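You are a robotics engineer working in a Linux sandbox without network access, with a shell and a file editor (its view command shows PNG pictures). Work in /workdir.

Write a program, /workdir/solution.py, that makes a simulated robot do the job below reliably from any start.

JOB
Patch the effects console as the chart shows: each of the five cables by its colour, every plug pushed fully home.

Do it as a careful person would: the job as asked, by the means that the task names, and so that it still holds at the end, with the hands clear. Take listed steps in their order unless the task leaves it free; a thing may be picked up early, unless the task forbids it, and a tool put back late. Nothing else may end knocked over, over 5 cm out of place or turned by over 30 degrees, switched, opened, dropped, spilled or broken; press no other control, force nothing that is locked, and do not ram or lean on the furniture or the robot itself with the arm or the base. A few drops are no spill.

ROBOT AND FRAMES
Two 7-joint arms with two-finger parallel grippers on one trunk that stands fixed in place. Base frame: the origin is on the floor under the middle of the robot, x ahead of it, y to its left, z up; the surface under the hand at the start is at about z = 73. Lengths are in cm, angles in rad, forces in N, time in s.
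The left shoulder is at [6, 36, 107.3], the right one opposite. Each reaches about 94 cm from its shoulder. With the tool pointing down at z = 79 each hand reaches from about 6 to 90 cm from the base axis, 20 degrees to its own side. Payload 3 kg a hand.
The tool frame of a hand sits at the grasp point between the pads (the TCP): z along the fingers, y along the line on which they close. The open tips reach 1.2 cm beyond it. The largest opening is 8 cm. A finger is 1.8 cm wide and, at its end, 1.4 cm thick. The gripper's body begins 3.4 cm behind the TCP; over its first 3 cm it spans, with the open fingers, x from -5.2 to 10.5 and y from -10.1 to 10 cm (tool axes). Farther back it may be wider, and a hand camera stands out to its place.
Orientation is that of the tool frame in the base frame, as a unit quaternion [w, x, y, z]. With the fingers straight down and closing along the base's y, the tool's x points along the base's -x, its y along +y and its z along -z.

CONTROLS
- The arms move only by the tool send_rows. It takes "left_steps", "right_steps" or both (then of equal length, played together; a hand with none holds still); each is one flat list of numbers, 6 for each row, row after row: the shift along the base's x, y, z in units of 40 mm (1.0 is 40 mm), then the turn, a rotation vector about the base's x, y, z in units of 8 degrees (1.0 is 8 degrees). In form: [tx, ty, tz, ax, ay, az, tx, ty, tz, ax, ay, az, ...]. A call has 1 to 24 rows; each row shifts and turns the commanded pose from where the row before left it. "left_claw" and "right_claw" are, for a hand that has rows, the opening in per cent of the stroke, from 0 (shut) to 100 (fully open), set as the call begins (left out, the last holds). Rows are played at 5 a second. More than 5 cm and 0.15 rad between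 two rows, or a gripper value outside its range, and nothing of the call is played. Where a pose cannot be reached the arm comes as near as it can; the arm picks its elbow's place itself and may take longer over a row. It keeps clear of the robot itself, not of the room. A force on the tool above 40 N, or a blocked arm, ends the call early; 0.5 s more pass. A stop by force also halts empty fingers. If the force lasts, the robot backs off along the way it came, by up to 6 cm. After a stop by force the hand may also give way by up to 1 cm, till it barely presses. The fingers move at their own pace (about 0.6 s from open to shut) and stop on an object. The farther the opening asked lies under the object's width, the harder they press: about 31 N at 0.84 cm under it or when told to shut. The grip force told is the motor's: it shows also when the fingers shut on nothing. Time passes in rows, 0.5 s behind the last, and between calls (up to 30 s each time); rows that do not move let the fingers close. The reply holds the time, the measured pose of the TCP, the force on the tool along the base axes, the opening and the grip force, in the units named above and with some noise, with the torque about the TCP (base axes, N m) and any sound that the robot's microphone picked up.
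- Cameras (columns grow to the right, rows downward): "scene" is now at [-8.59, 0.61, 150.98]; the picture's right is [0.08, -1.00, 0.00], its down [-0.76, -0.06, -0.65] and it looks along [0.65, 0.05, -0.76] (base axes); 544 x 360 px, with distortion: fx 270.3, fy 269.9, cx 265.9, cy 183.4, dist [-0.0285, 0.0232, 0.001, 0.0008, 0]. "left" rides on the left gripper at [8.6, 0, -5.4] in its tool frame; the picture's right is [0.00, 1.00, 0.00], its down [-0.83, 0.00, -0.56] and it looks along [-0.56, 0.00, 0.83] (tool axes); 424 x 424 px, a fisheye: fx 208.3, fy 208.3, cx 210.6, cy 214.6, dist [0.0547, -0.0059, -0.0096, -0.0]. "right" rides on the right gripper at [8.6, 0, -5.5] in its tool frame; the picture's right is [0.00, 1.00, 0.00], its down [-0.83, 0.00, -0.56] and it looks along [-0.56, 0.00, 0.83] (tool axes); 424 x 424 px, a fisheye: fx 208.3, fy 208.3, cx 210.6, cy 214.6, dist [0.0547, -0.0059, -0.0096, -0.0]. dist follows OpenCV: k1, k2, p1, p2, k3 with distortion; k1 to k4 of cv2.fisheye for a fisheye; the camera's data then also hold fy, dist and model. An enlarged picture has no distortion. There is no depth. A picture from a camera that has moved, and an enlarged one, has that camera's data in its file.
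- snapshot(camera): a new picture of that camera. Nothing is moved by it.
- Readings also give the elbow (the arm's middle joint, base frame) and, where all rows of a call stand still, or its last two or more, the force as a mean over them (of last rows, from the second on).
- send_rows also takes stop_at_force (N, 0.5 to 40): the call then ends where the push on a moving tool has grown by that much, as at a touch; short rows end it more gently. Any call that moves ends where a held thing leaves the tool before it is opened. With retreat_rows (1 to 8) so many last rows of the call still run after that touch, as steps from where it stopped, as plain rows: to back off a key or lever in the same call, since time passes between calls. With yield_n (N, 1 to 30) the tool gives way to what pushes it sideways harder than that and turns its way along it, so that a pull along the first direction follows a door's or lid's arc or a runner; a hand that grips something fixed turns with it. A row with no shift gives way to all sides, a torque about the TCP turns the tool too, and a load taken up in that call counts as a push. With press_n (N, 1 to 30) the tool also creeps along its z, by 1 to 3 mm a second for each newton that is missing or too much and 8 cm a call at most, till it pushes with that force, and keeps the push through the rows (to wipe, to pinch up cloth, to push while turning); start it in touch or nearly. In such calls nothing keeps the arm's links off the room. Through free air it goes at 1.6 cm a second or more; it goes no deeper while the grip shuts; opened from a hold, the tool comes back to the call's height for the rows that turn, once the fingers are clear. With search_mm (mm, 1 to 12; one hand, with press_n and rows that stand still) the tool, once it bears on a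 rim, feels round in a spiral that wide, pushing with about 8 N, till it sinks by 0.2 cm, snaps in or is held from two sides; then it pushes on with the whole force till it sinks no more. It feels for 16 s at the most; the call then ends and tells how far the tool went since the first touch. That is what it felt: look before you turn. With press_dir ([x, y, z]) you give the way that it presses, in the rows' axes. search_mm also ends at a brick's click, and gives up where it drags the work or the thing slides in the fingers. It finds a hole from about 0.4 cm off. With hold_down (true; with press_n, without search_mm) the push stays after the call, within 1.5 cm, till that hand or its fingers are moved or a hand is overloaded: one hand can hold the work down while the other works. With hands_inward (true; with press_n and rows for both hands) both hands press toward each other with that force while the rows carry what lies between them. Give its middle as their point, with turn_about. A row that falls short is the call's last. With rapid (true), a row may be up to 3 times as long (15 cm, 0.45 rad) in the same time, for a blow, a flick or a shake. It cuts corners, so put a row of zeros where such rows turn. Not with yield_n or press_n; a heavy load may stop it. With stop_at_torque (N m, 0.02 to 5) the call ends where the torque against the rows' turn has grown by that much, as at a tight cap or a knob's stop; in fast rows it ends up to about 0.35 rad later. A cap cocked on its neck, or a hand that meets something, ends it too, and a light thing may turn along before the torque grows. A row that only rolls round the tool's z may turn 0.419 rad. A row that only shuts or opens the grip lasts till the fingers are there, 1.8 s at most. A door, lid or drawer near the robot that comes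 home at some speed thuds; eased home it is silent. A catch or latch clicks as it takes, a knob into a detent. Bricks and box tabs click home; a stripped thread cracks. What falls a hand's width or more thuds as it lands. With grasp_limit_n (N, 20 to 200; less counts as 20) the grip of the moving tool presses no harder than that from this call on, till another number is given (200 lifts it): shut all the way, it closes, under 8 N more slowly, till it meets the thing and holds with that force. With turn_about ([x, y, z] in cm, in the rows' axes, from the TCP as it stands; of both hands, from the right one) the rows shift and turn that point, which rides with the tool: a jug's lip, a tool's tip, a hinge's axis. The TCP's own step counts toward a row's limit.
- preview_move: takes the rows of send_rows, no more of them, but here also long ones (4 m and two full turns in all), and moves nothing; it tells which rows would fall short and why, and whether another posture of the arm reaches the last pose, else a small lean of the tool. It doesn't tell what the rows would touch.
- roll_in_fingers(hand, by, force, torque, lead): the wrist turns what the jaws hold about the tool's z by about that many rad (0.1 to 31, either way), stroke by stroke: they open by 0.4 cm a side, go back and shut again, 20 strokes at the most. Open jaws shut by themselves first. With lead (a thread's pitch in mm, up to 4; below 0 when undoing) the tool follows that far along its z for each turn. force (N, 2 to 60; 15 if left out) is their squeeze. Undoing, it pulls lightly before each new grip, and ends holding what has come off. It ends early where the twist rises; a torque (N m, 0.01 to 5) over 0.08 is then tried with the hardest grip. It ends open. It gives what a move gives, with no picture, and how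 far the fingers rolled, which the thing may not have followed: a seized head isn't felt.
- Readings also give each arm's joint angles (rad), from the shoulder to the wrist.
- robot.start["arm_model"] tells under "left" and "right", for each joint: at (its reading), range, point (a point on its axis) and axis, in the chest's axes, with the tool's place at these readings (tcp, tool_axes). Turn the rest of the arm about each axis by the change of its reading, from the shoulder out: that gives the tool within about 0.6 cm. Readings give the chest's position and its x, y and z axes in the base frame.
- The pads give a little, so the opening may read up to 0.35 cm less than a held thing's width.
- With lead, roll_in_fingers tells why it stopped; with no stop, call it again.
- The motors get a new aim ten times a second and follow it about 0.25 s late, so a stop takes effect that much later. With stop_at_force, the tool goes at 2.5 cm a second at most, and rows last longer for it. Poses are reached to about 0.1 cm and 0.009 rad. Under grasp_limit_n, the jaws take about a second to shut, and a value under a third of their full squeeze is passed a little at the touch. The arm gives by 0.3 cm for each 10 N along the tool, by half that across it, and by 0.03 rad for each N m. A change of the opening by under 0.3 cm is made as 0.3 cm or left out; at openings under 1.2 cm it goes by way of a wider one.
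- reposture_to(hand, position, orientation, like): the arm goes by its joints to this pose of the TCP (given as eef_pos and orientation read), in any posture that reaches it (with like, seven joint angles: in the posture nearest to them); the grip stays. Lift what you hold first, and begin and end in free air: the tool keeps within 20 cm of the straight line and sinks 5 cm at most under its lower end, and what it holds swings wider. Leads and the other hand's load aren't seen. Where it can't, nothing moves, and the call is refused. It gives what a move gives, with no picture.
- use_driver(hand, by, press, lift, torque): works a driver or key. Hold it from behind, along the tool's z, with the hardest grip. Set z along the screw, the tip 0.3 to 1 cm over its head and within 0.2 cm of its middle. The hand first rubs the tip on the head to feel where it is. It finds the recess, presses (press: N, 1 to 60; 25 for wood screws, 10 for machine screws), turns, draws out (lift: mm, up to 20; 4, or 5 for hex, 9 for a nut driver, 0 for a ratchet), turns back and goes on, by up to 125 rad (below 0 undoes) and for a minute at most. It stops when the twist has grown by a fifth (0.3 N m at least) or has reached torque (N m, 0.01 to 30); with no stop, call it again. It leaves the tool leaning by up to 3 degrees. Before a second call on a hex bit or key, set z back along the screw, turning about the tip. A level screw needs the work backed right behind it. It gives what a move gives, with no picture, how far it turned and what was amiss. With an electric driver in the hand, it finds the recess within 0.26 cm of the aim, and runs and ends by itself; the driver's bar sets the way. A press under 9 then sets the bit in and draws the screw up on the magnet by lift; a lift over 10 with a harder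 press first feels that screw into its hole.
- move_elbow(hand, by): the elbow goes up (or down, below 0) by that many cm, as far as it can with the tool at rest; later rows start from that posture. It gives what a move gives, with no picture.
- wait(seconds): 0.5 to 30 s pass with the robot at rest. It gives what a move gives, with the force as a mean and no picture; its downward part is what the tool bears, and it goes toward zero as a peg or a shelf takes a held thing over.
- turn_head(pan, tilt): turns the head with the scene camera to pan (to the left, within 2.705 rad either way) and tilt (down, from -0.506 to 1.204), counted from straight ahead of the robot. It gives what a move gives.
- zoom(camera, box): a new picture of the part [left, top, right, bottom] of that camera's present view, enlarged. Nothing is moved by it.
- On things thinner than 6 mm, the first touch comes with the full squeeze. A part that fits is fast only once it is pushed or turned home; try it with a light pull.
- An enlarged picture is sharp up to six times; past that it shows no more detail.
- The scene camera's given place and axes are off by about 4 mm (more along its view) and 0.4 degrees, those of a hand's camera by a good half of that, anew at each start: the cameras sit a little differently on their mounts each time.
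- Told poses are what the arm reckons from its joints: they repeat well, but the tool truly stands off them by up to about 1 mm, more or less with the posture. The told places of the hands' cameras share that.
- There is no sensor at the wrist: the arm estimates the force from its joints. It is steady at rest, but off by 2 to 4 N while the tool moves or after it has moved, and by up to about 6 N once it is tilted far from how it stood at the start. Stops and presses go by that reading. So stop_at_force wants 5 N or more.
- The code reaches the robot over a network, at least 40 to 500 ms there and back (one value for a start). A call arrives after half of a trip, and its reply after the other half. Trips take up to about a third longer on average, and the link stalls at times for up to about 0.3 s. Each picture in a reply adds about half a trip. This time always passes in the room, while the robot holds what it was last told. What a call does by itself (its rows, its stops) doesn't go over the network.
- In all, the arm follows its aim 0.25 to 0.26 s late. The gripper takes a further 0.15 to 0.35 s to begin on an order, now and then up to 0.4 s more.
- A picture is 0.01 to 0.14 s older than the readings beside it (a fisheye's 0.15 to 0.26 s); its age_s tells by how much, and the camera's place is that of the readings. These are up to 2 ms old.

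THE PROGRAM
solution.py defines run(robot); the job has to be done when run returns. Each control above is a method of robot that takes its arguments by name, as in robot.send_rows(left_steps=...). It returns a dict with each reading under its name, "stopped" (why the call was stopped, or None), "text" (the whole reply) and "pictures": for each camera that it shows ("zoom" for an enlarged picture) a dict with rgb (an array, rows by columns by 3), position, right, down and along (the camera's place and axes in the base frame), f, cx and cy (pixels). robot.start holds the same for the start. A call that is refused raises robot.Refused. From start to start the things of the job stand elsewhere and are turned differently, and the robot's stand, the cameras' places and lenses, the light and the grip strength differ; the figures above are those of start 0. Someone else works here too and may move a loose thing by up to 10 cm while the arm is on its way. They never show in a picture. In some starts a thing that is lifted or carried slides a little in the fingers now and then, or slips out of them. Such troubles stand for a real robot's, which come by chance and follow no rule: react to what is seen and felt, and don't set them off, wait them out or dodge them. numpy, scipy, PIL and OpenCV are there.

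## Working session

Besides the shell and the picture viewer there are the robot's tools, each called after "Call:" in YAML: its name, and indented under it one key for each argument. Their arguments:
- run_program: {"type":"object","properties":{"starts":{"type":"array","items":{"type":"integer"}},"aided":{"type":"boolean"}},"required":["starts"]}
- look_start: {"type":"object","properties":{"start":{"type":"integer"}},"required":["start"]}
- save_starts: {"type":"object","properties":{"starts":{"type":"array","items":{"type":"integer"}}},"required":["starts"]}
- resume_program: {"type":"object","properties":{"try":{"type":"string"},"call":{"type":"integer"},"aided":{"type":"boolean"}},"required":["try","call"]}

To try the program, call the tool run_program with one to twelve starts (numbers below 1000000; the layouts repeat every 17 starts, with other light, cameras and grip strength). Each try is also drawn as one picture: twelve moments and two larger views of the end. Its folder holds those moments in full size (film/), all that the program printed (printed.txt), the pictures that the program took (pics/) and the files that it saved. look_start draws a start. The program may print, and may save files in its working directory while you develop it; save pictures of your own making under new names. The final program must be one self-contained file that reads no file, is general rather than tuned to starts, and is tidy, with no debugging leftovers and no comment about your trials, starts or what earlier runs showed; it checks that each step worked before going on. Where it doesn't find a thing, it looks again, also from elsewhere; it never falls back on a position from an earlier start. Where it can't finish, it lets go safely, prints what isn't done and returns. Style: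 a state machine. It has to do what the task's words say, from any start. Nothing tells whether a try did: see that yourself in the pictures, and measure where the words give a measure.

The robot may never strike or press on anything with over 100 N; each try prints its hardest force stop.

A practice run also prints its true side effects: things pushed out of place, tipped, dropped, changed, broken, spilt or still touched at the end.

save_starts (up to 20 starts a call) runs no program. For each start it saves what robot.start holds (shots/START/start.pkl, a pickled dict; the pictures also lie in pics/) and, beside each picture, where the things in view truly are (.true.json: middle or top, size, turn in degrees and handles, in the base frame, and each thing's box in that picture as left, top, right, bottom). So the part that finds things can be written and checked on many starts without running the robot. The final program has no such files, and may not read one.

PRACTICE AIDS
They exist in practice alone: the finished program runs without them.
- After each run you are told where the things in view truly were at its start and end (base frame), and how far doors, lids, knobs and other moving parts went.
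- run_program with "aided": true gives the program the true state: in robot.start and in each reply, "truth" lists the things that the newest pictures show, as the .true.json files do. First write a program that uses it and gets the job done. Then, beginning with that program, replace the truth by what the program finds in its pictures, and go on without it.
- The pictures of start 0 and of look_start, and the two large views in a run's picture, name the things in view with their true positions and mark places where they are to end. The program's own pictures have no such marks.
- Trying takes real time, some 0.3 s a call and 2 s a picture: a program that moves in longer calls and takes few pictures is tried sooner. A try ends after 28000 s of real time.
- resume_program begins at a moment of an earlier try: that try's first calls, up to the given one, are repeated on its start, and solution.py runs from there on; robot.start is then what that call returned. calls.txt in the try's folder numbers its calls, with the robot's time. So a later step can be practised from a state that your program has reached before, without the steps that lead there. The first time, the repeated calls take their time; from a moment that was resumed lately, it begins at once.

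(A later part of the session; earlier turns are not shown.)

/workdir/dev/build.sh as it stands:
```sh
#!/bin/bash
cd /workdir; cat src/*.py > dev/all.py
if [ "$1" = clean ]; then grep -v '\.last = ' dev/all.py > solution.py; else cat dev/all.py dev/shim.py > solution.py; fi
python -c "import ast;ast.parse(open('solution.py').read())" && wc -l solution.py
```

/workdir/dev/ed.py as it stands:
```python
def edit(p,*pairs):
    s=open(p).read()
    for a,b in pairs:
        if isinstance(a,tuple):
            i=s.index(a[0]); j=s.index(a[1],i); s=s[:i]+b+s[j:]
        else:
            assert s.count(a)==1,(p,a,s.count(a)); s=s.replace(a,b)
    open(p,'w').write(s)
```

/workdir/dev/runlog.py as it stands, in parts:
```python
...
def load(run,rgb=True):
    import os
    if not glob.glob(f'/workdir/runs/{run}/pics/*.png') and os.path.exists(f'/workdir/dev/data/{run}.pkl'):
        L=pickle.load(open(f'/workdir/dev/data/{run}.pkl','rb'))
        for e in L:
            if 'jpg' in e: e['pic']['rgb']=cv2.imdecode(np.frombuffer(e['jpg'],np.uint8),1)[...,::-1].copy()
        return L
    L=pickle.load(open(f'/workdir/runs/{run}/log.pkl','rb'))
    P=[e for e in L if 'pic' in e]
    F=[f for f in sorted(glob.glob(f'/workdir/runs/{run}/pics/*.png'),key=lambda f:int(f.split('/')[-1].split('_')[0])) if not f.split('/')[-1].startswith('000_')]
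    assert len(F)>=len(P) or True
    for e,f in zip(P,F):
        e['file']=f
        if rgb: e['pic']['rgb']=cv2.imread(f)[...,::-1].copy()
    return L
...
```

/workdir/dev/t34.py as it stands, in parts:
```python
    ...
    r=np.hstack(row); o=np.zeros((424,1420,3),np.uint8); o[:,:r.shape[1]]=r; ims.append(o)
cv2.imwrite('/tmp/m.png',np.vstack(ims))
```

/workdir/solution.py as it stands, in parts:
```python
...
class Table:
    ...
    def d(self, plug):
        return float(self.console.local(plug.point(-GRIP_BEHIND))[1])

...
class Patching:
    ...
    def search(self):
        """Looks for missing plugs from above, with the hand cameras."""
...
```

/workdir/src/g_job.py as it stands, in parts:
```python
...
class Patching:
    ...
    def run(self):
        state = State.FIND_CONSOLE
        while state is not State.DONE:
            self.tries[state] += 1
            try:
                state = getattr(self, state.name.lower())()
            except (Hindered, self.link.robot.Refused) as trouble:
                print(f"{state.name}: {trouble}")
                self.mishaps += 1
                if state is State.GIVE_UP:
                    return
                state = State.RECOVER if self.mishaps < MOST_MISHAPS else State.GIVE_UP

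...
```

```bash
cd /workdir; bash dev/build.sh clean; python -m pyflakes solution.py 2>&1 | head; python - <<'E'
import ast,re,collections
s=open('/workdir/solution.py').read(); t=ast.parse(s)
names=collections.Counter(re.findall(r'[A-Za-z_]\w*',s))
defs=set()
for n in ast.walk(t):
    if isinstance(n,(ast.FunctionDef,ast.ClassDef)): defs.add(n.name)
    if isinstance(n,ast.Name) and isinstance(n.ctx,ast.Store): defs.add(n.id)
    if isinstance(n,ast.Attribute) and isinstance(n.ctx,ast.Store): defs.add(n.attr)
    if isinstance(n,ast.alias): defs.add(n.asname or n.name)
print('once:',[d for d in defs if names[d]<2 and d.upper() not in names])
print('long:',[i+1 for i,l in enumerate(s.split('\n')) if len(l)>100])
# unused locals / attributes
for f in ast.walk(t):
    if isinstance(f,ast.FunctionDef):
        st={n.id for n in ast.walk(f) if isinstance(n,ast.Name) and isinstance(n.ctx,ast.Store)}|{a.arg for a in f.args.args}
        ld={n.id for n in ast.walk(f) if isinstance(n,ast.Name) and isinstance(n.ctx,ast.Load)}
        u=st-ld-{'_','self'}
        if u: print(f.name,u)
at=collections.Counter(n.attr for n in ast.walk(t) if isinstance(n,ast.Attribute) and isinstance(n.ctx,ast.Load))
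print('attrs never read:',{n.attr for n in ast.walk(t) if isinstance(n,ast.Attribute) and isinstance(n.ctx,ast.Store) and not at[n.attr]})
print([l.strip() for l in s.split('\n') if re.search(r'open\(|truth|pickle|\bstart \d|trial|debug|\.last',l)])
E
grep -n "#" solution.py | grep -v "# ---" | cut -c1-140
```

```text
1818 solution.py
python3.13: No module named pyflakes
once: []
long: []
attrs never read: set()
[]
26:# The console: six modules side by side with two sockets each.
35:CHART_D = -6.0          # the chart leans on the wall and its foot overhangs the console
37:# A plug, measured along its axis from its middle.
48:# How each colour differs from the table's wood, as logarithms: red over green, blue over
49:# green, brightness. Such ratios do not depend on the light or on a camera's colour cast.
494:        # Tints are taken against the wood nearby, which evens out shadows and glare.
682:    # A pose is (along, left, away from the camera, pitch, yaw); a grid is (limit, step).
705:PLUG_BELOW = 0.75       # how far a held plug's axis lies below the grasp point
706:ON_THE_RIM = 2.1        # a pin that is held up farther than this from home has missed its hole
708:# The lowest parts of a hand above its fingers, as (ahead, left, up) from the grasp point.
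1041:    behind: float               # how far behind the plug's middle
1042:    draw_back: float = 0.0      # how far to pull the plug out from under another cable
1107:    # Choosing what to do next.
1173:        # The plug that moves away from its partner goes first, so that the cable is not twisted.
1184:    # Choosing where to take hold and where to lay down.
1252:        # A loose partner may have been dragged toward where the hand is now.
1291:BRACE_MOMENT = 125.0    # N cm: a hand that bears down far from the console's middle rocks it
1292:PUSH_FORCE = 23.0       # a little less than makes a plug slide in the fingers
1294:# Offsets (right, up) of the aim, in turn. The first allows for the hand's sag as it pushes.
1333:        self.seats = {}             # socket: how far short of home its plug looks
1334:        self.snapped = set()        # sockets whose plug was heard to snap home
1335:        self.presses = Counter()    # socket: how often its plug was pressed from behind
1336:        self.failures = []          # places where taking hold went wrong
1337:        self.doubted = []           # places where a hand's camera did not confirm a plug
1339:        self.tries = Counter()      # state: how often it was entered for the present plug
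1364:    # Looking.
1468:    # Deciding.
1512:    # Taking a plug.
1534:            # Where only the head camera makes the plug out, and does so again, that has to do.
1608:    # Putting it into its socket.
1710:            # The plug may have slid in the fingers. It is let go only if it will stay in.
1772:    # When things go wrong.
```

```bash
cd /workdir/dev; python - <<'E'
from ed import edit
edit('../src/g_job.py',
('except (Hindered, self.link.robot.Refused) as trouble:','except (Hindered, ValueError, self.link.robot.Refused) as trouble:'))
import random
random.seed(7)
print([17*random.randrange(60,50000)+k for k in range(17)])
E
cd ..; bash dev/build.sh clean; cp src/* dev/old/v7/; cp solution.py dev/old/v7_clean.py; md5sum solution.py
```

```text
[361794, 169083, 440897, 726226, 54812, 81724, 598049, 105883, 408433, 650310, 65647, 566366, 240222, 42802, 96778, 484158, 466921]
1818 solution.py
cf9278ccee631fad29f2802af1b51154  solution.py
```

Call:
run_program:
  starts: [361794,169083,440897,726226,54812,81724,598049,105883,408433]

```text
start 361794: the program ran to its end; ended at 1168 s after 651 calls; force stops 0; side effects: none; picture: runs/050_start361794/film.png
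truly, at the start (base frame, cm): red patch cable middle [42.0, 11.3, 73.3]; red patch plug middle [51.1, 20.2, 73.7], turned -59.0 degrees; red patch plug middle [54.2, 15.0, 73.7], turned -59.0 degrees; white patch cable middle [39.7, 29.8, 73.3]; white patch plug middle [51.9, 33.4, 73.7], turned -87.0 degrees; white patch plug middle [52.2, 27.4, 73.7], turned -87.0 degrees; green patch cable middle [43.2, -15.1, 73.5]; green patch plug middle [51.1, -6.0, 73.7], turned -56.0 degrees; green patch plug middle [55.7, -10.3, 73.7], turned -59.0 degrees; purple patch cable middle [47.3, 0.8, 73.3]; purple patch plug middle [57.4, 8.5, 73.7], turned -66.0 degrees; purple patch plug middle [59.8, 3.0, 73.7], turned -66.0 degrees; orange patch cable middle [43.8, -17.9, 73.5]; orange patch plug middle [56.7, -19.8, 73.7], turned -113.0 degrees; orange patch plug middle [53.9, -25.3, 73.7], turned -110.0 degrees; effects console middle [74.1, 3.0, 76.7], turned -88.0 degrees
truly, at the end (base frame, cm): red patch cable middle [54.9, 18.3, 75.5]; red patch plug middle [66.8, 24.7, 77.0], turned -88.0 degrees; red patch plug middle [67.3, 12.7, 77.0], turned -88.0 degrees; white patch cable middle [55.0, 14.2, 75.7]; white patch plug middle [66.9, 20.7, 77.0], turned -88.0 degrees; white patch plug middle [67.4, 8.7, 77.0], turned -88.0 degrees; green patch cable middle [55.6, -1.7, 75.5]; green patch plug middle [67.5, 4.7, 77.0], turned -88.0 degrees; green patch plug middle [67.9, -7.3, 77.0], turned -88.0 degrees; purple patch cable middle [55.9, -5.7, 75.3]; purple patch plug middle [67.7, 0.7, 77.0], turned -88.0 degrees; purple patch plug middle [68.2, -11.3, 77.0], turned -88.0 degrees; orange patch cable middle [55.9, -9.8, 75.7]; orange patch plug middle [67.8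, -3.3, 77.0], turned -88.0 degrees; orange patch plug middle [68.3, -15.3, 77.0], turned -88.0 degrees
All five cables are patched.

start 169083: the program ran to its end; ended at 1148 s after 617 calls; force stops 0; side effects: none; picture: runs/050_start169083/film.png
truly, at the start (base frame, cm): red patch cable middle [44.8, 27.4, 73.3]; red patch plug middle [57.5, 28.0, 73.7], turned -101.0 degrees; red patch plug middle [56.3, 22.1, 73.7], turned -101.0 degrees; white patch cable middle [46.8, 40.5, 73.3]; white patch plug middle [59.5, 41.7, 73.7], turned -98.0 degrees; white patch plug middle [58.6, 35.8, 73.7], turned -98.0 degrees; green patch cable middle [46.2, -1.9, 73.6]; green patch plug middle [58.4, 1.4, 73.7], turned -89.0 degrees; green patch plug middle [58.7, -4.5, 73.7], turned -87.0 degrees; purple patch cable middle [46.7, 5.5, 73.3]; purple patch plug middle [55.6, 14.6, 73.7], turned -58.0 degrees; purple patch plug middle [58.8, 9.5, 73.7], turned -58.0 degrees; orange patch cable middle [59.4, -26.6, 73.3]; orange patch plug middle [71.1, -21.6, 73.7], turned -80.0 degrees; orange patch plug middle [72.1, -27.5, 73.7], turned -80.0 degrees; effects console middle [71.3, 8.3, 76.7], turned -88.0 degrees
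truly, at the end (base frame, cm): red patch cable middle [52.1, 23.6, 75.4]; red patch plug middle [64.0, 30.0, 77.0], turned -88.0 degrees; red patch plug middle [64.4, 18.1, 77.0], turned -88.0 degrees; white patch cable middle [52.2, 19.6, 75.7]; white patch plug middle [64.2, 26.0, 77.0], turned -88.0 degrees; white patch plug middle [64.5, 14.1, 77.0], turned -88.0 degrees; green patch cable middle [52.8, 3.6, 75.5]; green patch plug middle [64.6, 10.0, 77.0], turned -88.0 degrees; green patch plug middle [65.1, -1.9, 77.0], turned -88.0 degrees; purple patch cable middle [53.0, -0.4, 75.3]; purple patch plug middle [64.8, 6.0, 77.0], turned -88.0 degrees; purple patch plug middle [65.2, -5.9, 77.0], turned -88.0 degrees; orange patch cable middle [53.1, -4.3, 75.7]; orange patch plug middle [65.0, 2.1, 77.0], turned -88.0 degrees; orange patch plug middle [65.4, -9.9, 77.0], turned -88.0 degrees
All five cables are patched.

start 440897: the program ran to its end; ended at 1200 s after 661 calls; force stops 0; side effects: none; picture: runs/050_start440897/film.png
truly, at the start (base frame, cm): red patch cable middle [44.3, 3.1, 73.3]; red patch plug middle [56.1, 7.7, 73.7], turned -83.0 degrees; red patch plug middle [56.9, 1.7, 73.7], turned -83.0 degrees; white patch cable middle [47.2, 15.1, 73.3]; white patch plug middle [59.3, 19.3, 73.7], turned -85.0 degrees; white patch plug middle [59.8, 13.3, 73.7], turned -84.0 degrees; green patch cable middle [45.7, -27.4, 73.3]; green patch plug middle [57.9, -23.6, 73.7], turned -86.0 degrees; green patch plug middle [58.3, -29.5, 73.7], turned -86.0 degrees; purple patch cable middle [45.0, -12.3, 73.3]; purple patch plug middle [57.2, -8.7, 73.7], turned -87.0 degrees; purple patch plug middle [57.5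, -14.7, 73.7], turned -87.0 degrees; orange patch cable middle [45.2, -42.6, 73.3]; orange patch plug middle [56.8, -37.3, 73.7], turned -79.0 degrees; orange patch plug middle [57.9, -43.2, 73.7], turned -79.0 degrees; effects console middle [71.3, -11.3, 76.7], turned -89.0 degrees
truly, at the end (base frame, cm): red patch cable middle [52.3, 4.3, 75.4]; red patch plug middle [64.3, 10.5, 77.0], turned -89.0 degrees; red patch plug middle [64.5, -1.4, 77.0], turned -89.0 degrees; white patch cable middle [52.4, 0.2, 75.7]; white patch plug middle [64.3, 6.5, 77.0], turned -89.0 degrees; white patch plug middle [64.7, -5.4, 77.0], turned -89.0 degrees; green patch cable middle [52.7, -15.7, 75.5]; green patch plug middle [64.7, -9.5, 77.0], turned -89.0 degrees; green patch plug middle [64.9, -21.4, 77.0], turned -89.0 degrees; purple patch cable middle [52.9, -19.7, 75.3]; purple patch plug middle [64.9, -13.5, 77.0], turned -89.0 degrees; purple patch plug middle [65.0, -25.4, 77.0], turned -89.0 degrees; orange patch cable middle [52.9, -23.6, 75.7]; orange patch plug middle [65.0, -17.5, 77.0], turned -89.0 degrees; orange patch plug middle [65.1, -29.4, 77.0], turned -89.0 degrees
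All five cables are patched.

start 726226: the program ran to its end; ended at 1275 s after 685 calls; force stops 0; side effects: none; picture: runs/050_start726226/film.png
truly, at the start (base frame, cm): red patch cable middle [55.9, -1.9, 73.5]; red patch plug middle [67.7, 3.3, 73.7], turned -79.0 degrees; red patch plug middle [68.4, -3.0, 73.7], turned -81.0 degrees; white patch cable middle [69.5, 22.7, 73.3]; white patch plug middle [81.9, 25.4, 73.7], turned -91.0 degrees; white patch plug middle [81.8, 19.4, 73.7], turned -91.0 degrees; green patch cable middle [54.9, -22.0, 73.3]; green patch plug middle [67.6, -21.0, 73.7], turned -99.0 degrees; green patch plug middle [66.7, -27.0, 73.7], turned -99.0 degrees; purple patch cable middle [56.1, -9.4, 73.5]; purple patch plug middle [68.3, -6.5, 73.7], turned -92.0 degrees; purple patch plug middle [68.6, -13.0, 73.7], turned -93.0 degrees; orange patch cable middle [50.3, -34.3, 73.3]; orange patch plug middle [63.1, -34.9, 73.7], turned -107.0 degrees; orange patch plug middle [61.3, -40.7, 73.7], turned -107.0 degrees; effects console middle [81.0, -14.4, 76.7], turned -93.0 degrees
truly, at the end (base frame, cm): red patch cable middle [63.1, 2.3, 75.4]; red patch plug middle [75.4, 7.8, 77.0], turned -92.0 degrees; red patch plug middle [75.0, -4.1, 77.0], turned -92.0 degrees; white patch cable middle [62.8, -1.7, 75.7]; white patch plug middle [75.2, 3.8, 77.0], turned -92.0 degrees; white patch plug middle [74.7, -8.1, 77.0], turned -92.0 degrees; green patch cable middle [62.3, -17.7, 75.6]; green patch plug middle [74.7, -12.2, 77.0], turned -92.0 degrees; green patch plug middle [74.2, -24.1, 77.0], turned -92.0 degrees; purple patch cable middle [62.2, -21.7, 75.4]; purple patch plug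 middle [74.5, -16.2, 77.0], turned -92.0 degrees; purple patch plug middle [74.0, -28.1, 77.0], turned -92.0 degrees; orange patch cable middle [62.0, -25.6, 75.7]; orange patch plug middle [74.3, -20.1, 77.0], turned -92.0 degrees; orange patch plug middle [73.9, -32.1, 77.0], turned -92.0 degrees
GRASP: stopped in row 4 (right hand): the held thing left the tool; the commanded pose is now the measured one
All five cables are patched.

start 54812: the program ran to its end; ended at 1173 s after 660 calls; force stops 0; side effects: none; picture: runs/050_start54812/film.png
truly, at the start (base frame, cm): red patch cable middle [47.9, 18.3, 73.3]; red patch plug middle [60.3, 21.3, 73.7], turned -90.0 degrees; red patch plug middle [60.3, 15.3, 73.7], turned -90.0 degrees; white patch cable middle [47.5, 28.4, 73.3]; white patch plug middle [58.1, 35.3, 73.7], turned -71.0 degrees; white patch plug middle [60.1, 29.7, 73.7], turned -71.0 degrees; green patch cable middle [48.3, -4.2, 73.5]; green patch plug middle [61.0, -3.8, 73.7], turned -100.0 degrees; green patch plug middle [59.8, -9.5, 73.7], turned -101.0 degrees; purple patch cable middle [51.8, 2.7, 73.3]; purple patch plug middle [63.6, 7.6, 73.7], turned -81.0 degrees; purple patch plug middle [64.4, 1.7, 73.7], turned -79.0 degrees; orange patch cable middle [53.3, -21.6, 73.3]; orange patch plug middle [65.8, -24.1, 73.7], turned -115.0 degrees; orange patch plug middle [63.2, -29.6, 73.7], turned -115.0 degrees; effects console middle [77.8, 2.6, 76.7], turned -89.0 degrees
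truly, at the end (base frame, cm): red patch cable middle [58.9, 18.1, 75.4]; red patch plug middle [70.8, 24.5, 77.0], turned -88.0 degrees; red patch plug middle [71.2, 12.5, 77.0], turned -89.0 degrees; white patch cable middle [58.9, 14.2, 75.7]; white patch plug middle [70.9, 20.5, 77.0], turned -89.0 degrees; white patch plug middle [71.2, 8.5, 77.0], turned -89.0 degrees; green patch cable middle [59.3, -1.7, 75.6]; green patch plug middle [71.3, 4.5, 77.0], turned -89.0 degrees; green patch plug middle [71.6, -7.5, 77.0], turned -89.0 degrees; purple patch cable middle [59.3, -5.7, 75.3]; purple patch plug middle [71.3, 0.5, 77.0], turned -89.0 degrees; purple patch plug middle [71.5, -11.5, 77.0], turned -89.0 degrees; orange patch cable middle [59.4, -9.8, 75.6]; orange patch plug middle [71.4, -3.5, 77.0], turned -89.0 degrees; orange patch plug middle [71.7, -15.5, 77.0], turned -88.0 degrees
All five cables are patched.

start 81724: the program ran to its end; ended at 1092 s after 614 calls; force stops 0; side effects: none; picture: runs/050_start81724/film.png
truly, at the start (base frame, cm): red patch cable middle [56.2, 21.1, 73.3]; red patch plug middle [68.9, 20.1, 73.7], turned -108.0 degrees; red patch plug middle [67.1, 14.4, 73.7], turned -108.0 degrees; white patch cable middle [67.9, 38.5, 73.3]; white patch plug middle [80.6, 39.3, 73.7], turned -100.0 degrees; white patch plug middle [79.5, 33.4, 73.7], turned -100.0 degrees; green patch cable middle [55.8, -12.6, 73.3]; green patch plug middle [66.7, -6.0, 73.7], turned -73.0 degrees; green patch plug middle [68.5, -11.8, 73.7], turned -73.0 degrees; purple patch cable middle [54.7, 5.5, 73.3]; purple patch plug middle [67.0, 8.9, 73.7], turned -88.0 degrees; purple patch plug middle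 [67.1, 2.9, 73.7], turned -88.0 degrees; orange patch cable middle [63.3, -25.8, 73.3]; orange patch plug middle [76.0, -24.6, 73.7], turned -99.0 degrees; orange patch plug middle [75.1, -30.6, 73.7], turned -99.0 degrees; effects console middle [80.8, 4.1, 76.7], turned -92.0 degrees
truly, at the end (base frame, cm): red patch cable middle [62.8, 20.9, 75.5]; red patch plug middle [75.2, 26.3, 77.0], turned -92.0 degrees; red patch plug middle [74.7, 14.4, 77.0], turned -92.0 degrees; white patch cable middle [62.7, 16.9, 75.7]; white patch plug middle [75.1, 22.3, 77.0], turned -92.0 degrees; white patch plug middle [74.6, 10.4, 77.0], turned -92.0 degrees; green patch cable middle [62.0, 1.0, 75.6]; green patch plug middle [74.4, 6.3, 77.0], turned -92.0 degrees; green patch plug middle [73.9, -5.6, 77.0], turned -92.0 degrees; purple patch cable middle [61.9, -3.2, 75.3]; purple patch plug middle [74.2, 2.4, 77.0], turned -92.0 degrees; purple patch plug middle [73.8, -9.6, 77.0], turned -92.0 degrees; orange patch cable middle [61.7, -7.1, 75.7]; orange patch plug middle [74.0, -1.6, 77.0], turned -92.0 degrees; orange patch plug middle [73.6, -13.6, 77.0], turned -92.0 degrees
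All five cables are patched.

start 598049: the program ran to its end; ended at 1545 s after 726 calls; force stops 0; side effects: none; picture: runs/050_start598049/film.png
truly, at the start (base frame, cm): red patch cable middle [49.8, -1.7, 73.3]; red patch plug middle [60.8, 4.7, 73.7], turned -74.0 degrees; red patch plug middle [62.5, -1.1, 73.7], turned -74.0 degrees; white patch cable middle [46.7, 14.1, 73.3]; white patch plug middle [58.6, 18.6, 73.7], turned -83.0 degrees; white patch plug middle [59.3, 12.6, 73.7], turned -83.0 degrees; green patch cable middle [47.5, -29.7, 73.3]; green patch plug middle [57.3, -21.5, 73.7], turned -64.0 degrees; green patch plug middle [59.9, -26.9, 73.7], turned -64.0 degrees; purple patch cable middle [47.4, -13.2, 73.3]; purple patch plug middle [59.9, -10.6, 73.7], turned -92.0 degrees; purple patch plug middle [59.7, -16.6, 73.7], turned -92.0 degrees; orange patch cable middle [62.2, -34.4, 73.3]; orange patch plug middle [73.7, -39.9, 73.7], turned -129.0 degrees; orange patch plug middle [69.9, -44.6, 73.7], turned -129.0 degrees; effects console middle [78.4, -5.8, 76.7], turned -96.0 degrees
truly, at the end (base frame, cm): red patch cable middle [61.4, 12.1, 75.5]; red patch plug middle [74.0, 16.8, 77.0], turned -96.0 degrees; red patch plug middle [72.9, 4.9, 77.0], turned -96.0 degrees; white patch cable middle [60.9, 8.1, 75.7]; white patch plug middle [73.6, 12.8, 77.0], turned -96.0 degrees; white patch plug middle [72.4, 0.9, 77.0], turned -96.0 degrees; green patch cable middle [59.4, -7.9, 75.4]; green patch plug middle [72.0, -3.1, 77.0], turned -96.0 degrees; green patch plug middle [70.9, -15.0, 77.0], turned -96.0 degrees; purple patch cable middle [59.1, -11.8, 75.2]; purple patch plug middle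 [71.7, -7.1, 77.0], turned -96.0 degrees; purple patch plug middle [70.5, -19.0, 77.0], turned -96.0 degrees; orange patch cable middle [59.4, -15.3, 77.1]; orange patch plug middle [70.0, -23.0, 77.0], turned -95.0 degrees; orange patch plug middle [71.3, -11.1, 77.0], turned -96.0 degrees
All five cables are patched.

start 105883: the program ran to its end; ended at 1153 s after 654 calls; force stops 0; side effects: none; picture: runs/050_start105883/film.png
truly, at the start (base frame, cm): red patch cable middle [47.0, 12.8, 73.3]; red patch plug middle [59.5, 14.7, 73.7], turned -95.0 degrees; red patch plug middle [59.0, 8.7, 73.7], turned -95.0 degrees; white patch cable middle [54.9, 20.4, 73.3]; white patch plug middle [64.9, 27.3, 73.7], turned -61.0 degrees; white patch plug middle [67.7, 22.1, 73.7], turned -61.0 degrees; green patch cable middle [54.3, -15.6, 73.3]; green patch plug middle [65.8, -10.1, 73.7], turned -78.0 degrees; green patch plug middle [67.0, -16.0, 73.7], turned -78.0 degrees; purple patch cable middle [52.7, -4.0, 73.3]; purple patch plug middle [63.0, 3.5, 73.7], turned -67.0 degrees; purple patch plug middle [65.3, -2.0, 73.7], turned -67.0 degrees; orange patch cable middle [47.8, -31.3, 73.3]; orange patch plug middle [57.6, -23.1, 73.7], turned -64.0 degrees; orange patch plug middle [60.3, -28.5, 73.7], turned -64.0 degrees; effects console middle [79.5, -3.0, 76.7], turned -92.0 degrees
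truly, at the end (base frame, cm): red patch cable middle [61.3, 13.5, 75.5]; red patch plug middle [73.6, 19.1, 77.0], turned -92.0 degrees; red patch plug middle [73.3, 7.2, 77.0], turned -92.0 degrees; white patch cable middle [61.4, 10.8, 75.7]; white patch plug middle [73.6, 15.1, 77.0], turned -92.0 degrees; white patch plug middle [73.1, 3.2, 77.0], turned -92.0 degrees; green patch cable middle [60.7, -6.5, 75.5]; green patch plug middle [73.0, -0.9, 77.0], turned -92.0 degrees; green patch plug middle [72.6, -12.8, 77.0], turned -92.0 degrees; purple patch cable middle [60.7, -10.5, 75.3]; purple patch plug middle [73.0, -4.9, 77.0], turned -91.0 degrees; purple patch plug middle [72.5, -16.8, 77.0], turned -92.0 degrees; orange patch cable middle [60.5, -14.5, 75.7]; orange patch plug middle [72.8, -8.9, 77.0], turned -91.0 degrees; orange patch plug middle [72.4, -20.8, 77.0], turned -92.0 degrees
All five cables are patched.

start 408433: the program ran to its end; ended at 1433 s after 663 calls; force stops 0; side effects: none; picture: runs/050_start408433/film.png
truly, at the start (base frame, cm): red patch cable middle [45.8, 10.1, 73.3]; red patch plug middle [57.3, 15.4, 73.7], turned -79.0 degrees; red patch plug middle [58.5, 9.5, 73.7], turned -79.0 degrees; white patch cable middle [54.7, 35.9, 73.3]; white patch plug middle [67.1, 33.1, 73.7], turned -116.0 degrees; white patch plug middle [64.5, 27.7, 73.7], turned -116.0 degrees; green patch cable middle [51.5, -15.6, 73.3]; green patch plug middle [62.2, -8.8, 73.7], turned -71.0 degrees; green patch plug middle [64.2, -14.5, 73.7], turned -71.0 degrees; purple patch cable middle [55.9, -3.4, 73.3]; purple patch plug middle [66.9, 3.0, 73.7], turned -73.0 degrees; purple patch plug middle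 [68.6, -2.7, 73.7], turned -73.0 degrees; orange patch cable middle [56.1, -34.4, 73.3]; orange patch plug middle [65.4, -25.8, 73.7], turned -61.0 degrees; orange patch plug middle [68.4, -31.0, 73.7], turned -61.0 degrees; effects console middle [80.3, 1.7, 76.7], turned -90.0 degrees
truly, at the end (base frame, cm): red patch cable middle [61.8, 17.9, 75.5]; red patch plug middle [73.9, 23.8, 77.0], turned -90.0 degrees; red patch plug middle [73.9, 11.8, 77.0], turned -91.0 degrees; white patch cable middle [61.7, 13.9, 75.7]; white patch plug middle [73.9, 19.8, 77.0], turned -90.0 degrees; white patch plug middle [73.9, 7.8, 77.0], turned -91.0 degrees; green patch cable middle [61.6, -2.1, 75.5]; green patch plug middle [73.9, 3.8, 77.0], turned -90.0 degrees; green patch plug middle [73.7, -8.2, 77.0], turned -91.0 degrees; purple patch cable middle [61.6, -6.1, 75.3]; purple patch plug middle [73.7, -0.2, 77.0], turned -90.0 degrees; purple patch plug middle [73.7, -12.2, 77.0], turned -91.0 degrees; orange patch cable middle [61.5, -10.1, 75.7]; orange patch plug middle [73.7, -4.2, 77.0], turned -90.0 degrees; orange patch plug middle [73.6, -16.2, 77.0], turned -90.0 degrees
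GRASP: stopped in row 4 (right hand): the held thing left the tool; the commanded pose is now the measured one
All five cables are patched.
```

```bash
cd /workdir; cat > dev/ends.py <<'E'
"""ends.py RUNPREFIX: the last close picture of the console in each try."""
import sys,glob,cv2,numpy as np
ims=[]
for d in sorted(glob.glob(f'/workdir/runs/{sys.argv[1]}_*')):
    F=sorted(glob.glob(d+'/pics/*.png'),key=lambda f:int(f.split('/')[-1].split('_')[0]))
    i=cv2.imread(F[-3]); s=640/i.shape[1]; i=cv2.resize(i,None,fx=s,fy=s,interpolation=cv2.INTER_AREA)
    o=np.zeros((250,640,3),np.uint8); i=i[-250:]; o[:len(i)]=i
    cv2.putText(o,d.split('start')[-1],(3,16),0,0.55,(0,255,255),2); ims.append(o)
ims+=[np.zeros_like(ims[0])]*(len(ims)%2)
cv2.imwrite('/tmp/m.png',np.vstack([np.hstack(ims[k:k+2]) for k in range(0,len(ims),2)]))
E
python dev/ends.py 050
```

```text
(no output)
```

View /tmp/m.png

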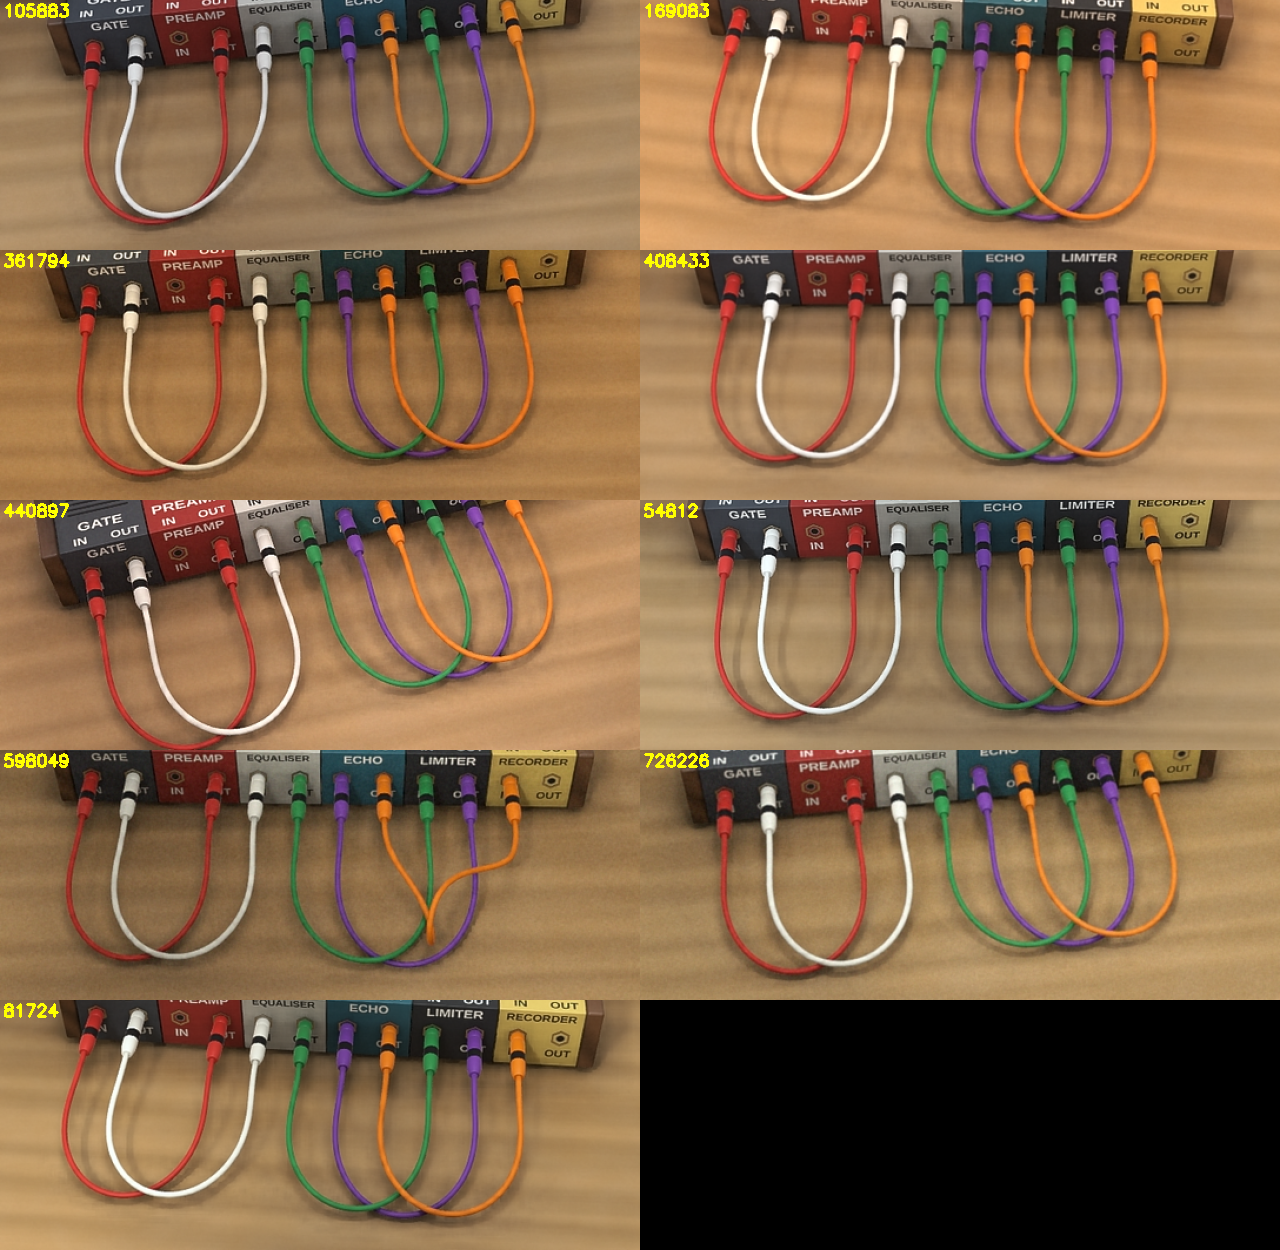

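```bash
cd /workdir && md5sum solution.py dev/old/v7_clean.py && wc -l solution.py && ls runs | tail -15
```

```text
cf9278ccee631fad29f2802af1b51154  solution.py
cf9278ccee631fad29f2802af1b51154  dev/old/v7_clean.py
1818 solution.py
049_start108
049_start113
049_start149
049_start166
049_start5
049_start64
050_start105883
050_start169083
050_start361794
050_start408433
050_start440897
050_start54812
050_start598049
050_start726226
050_start81724
```

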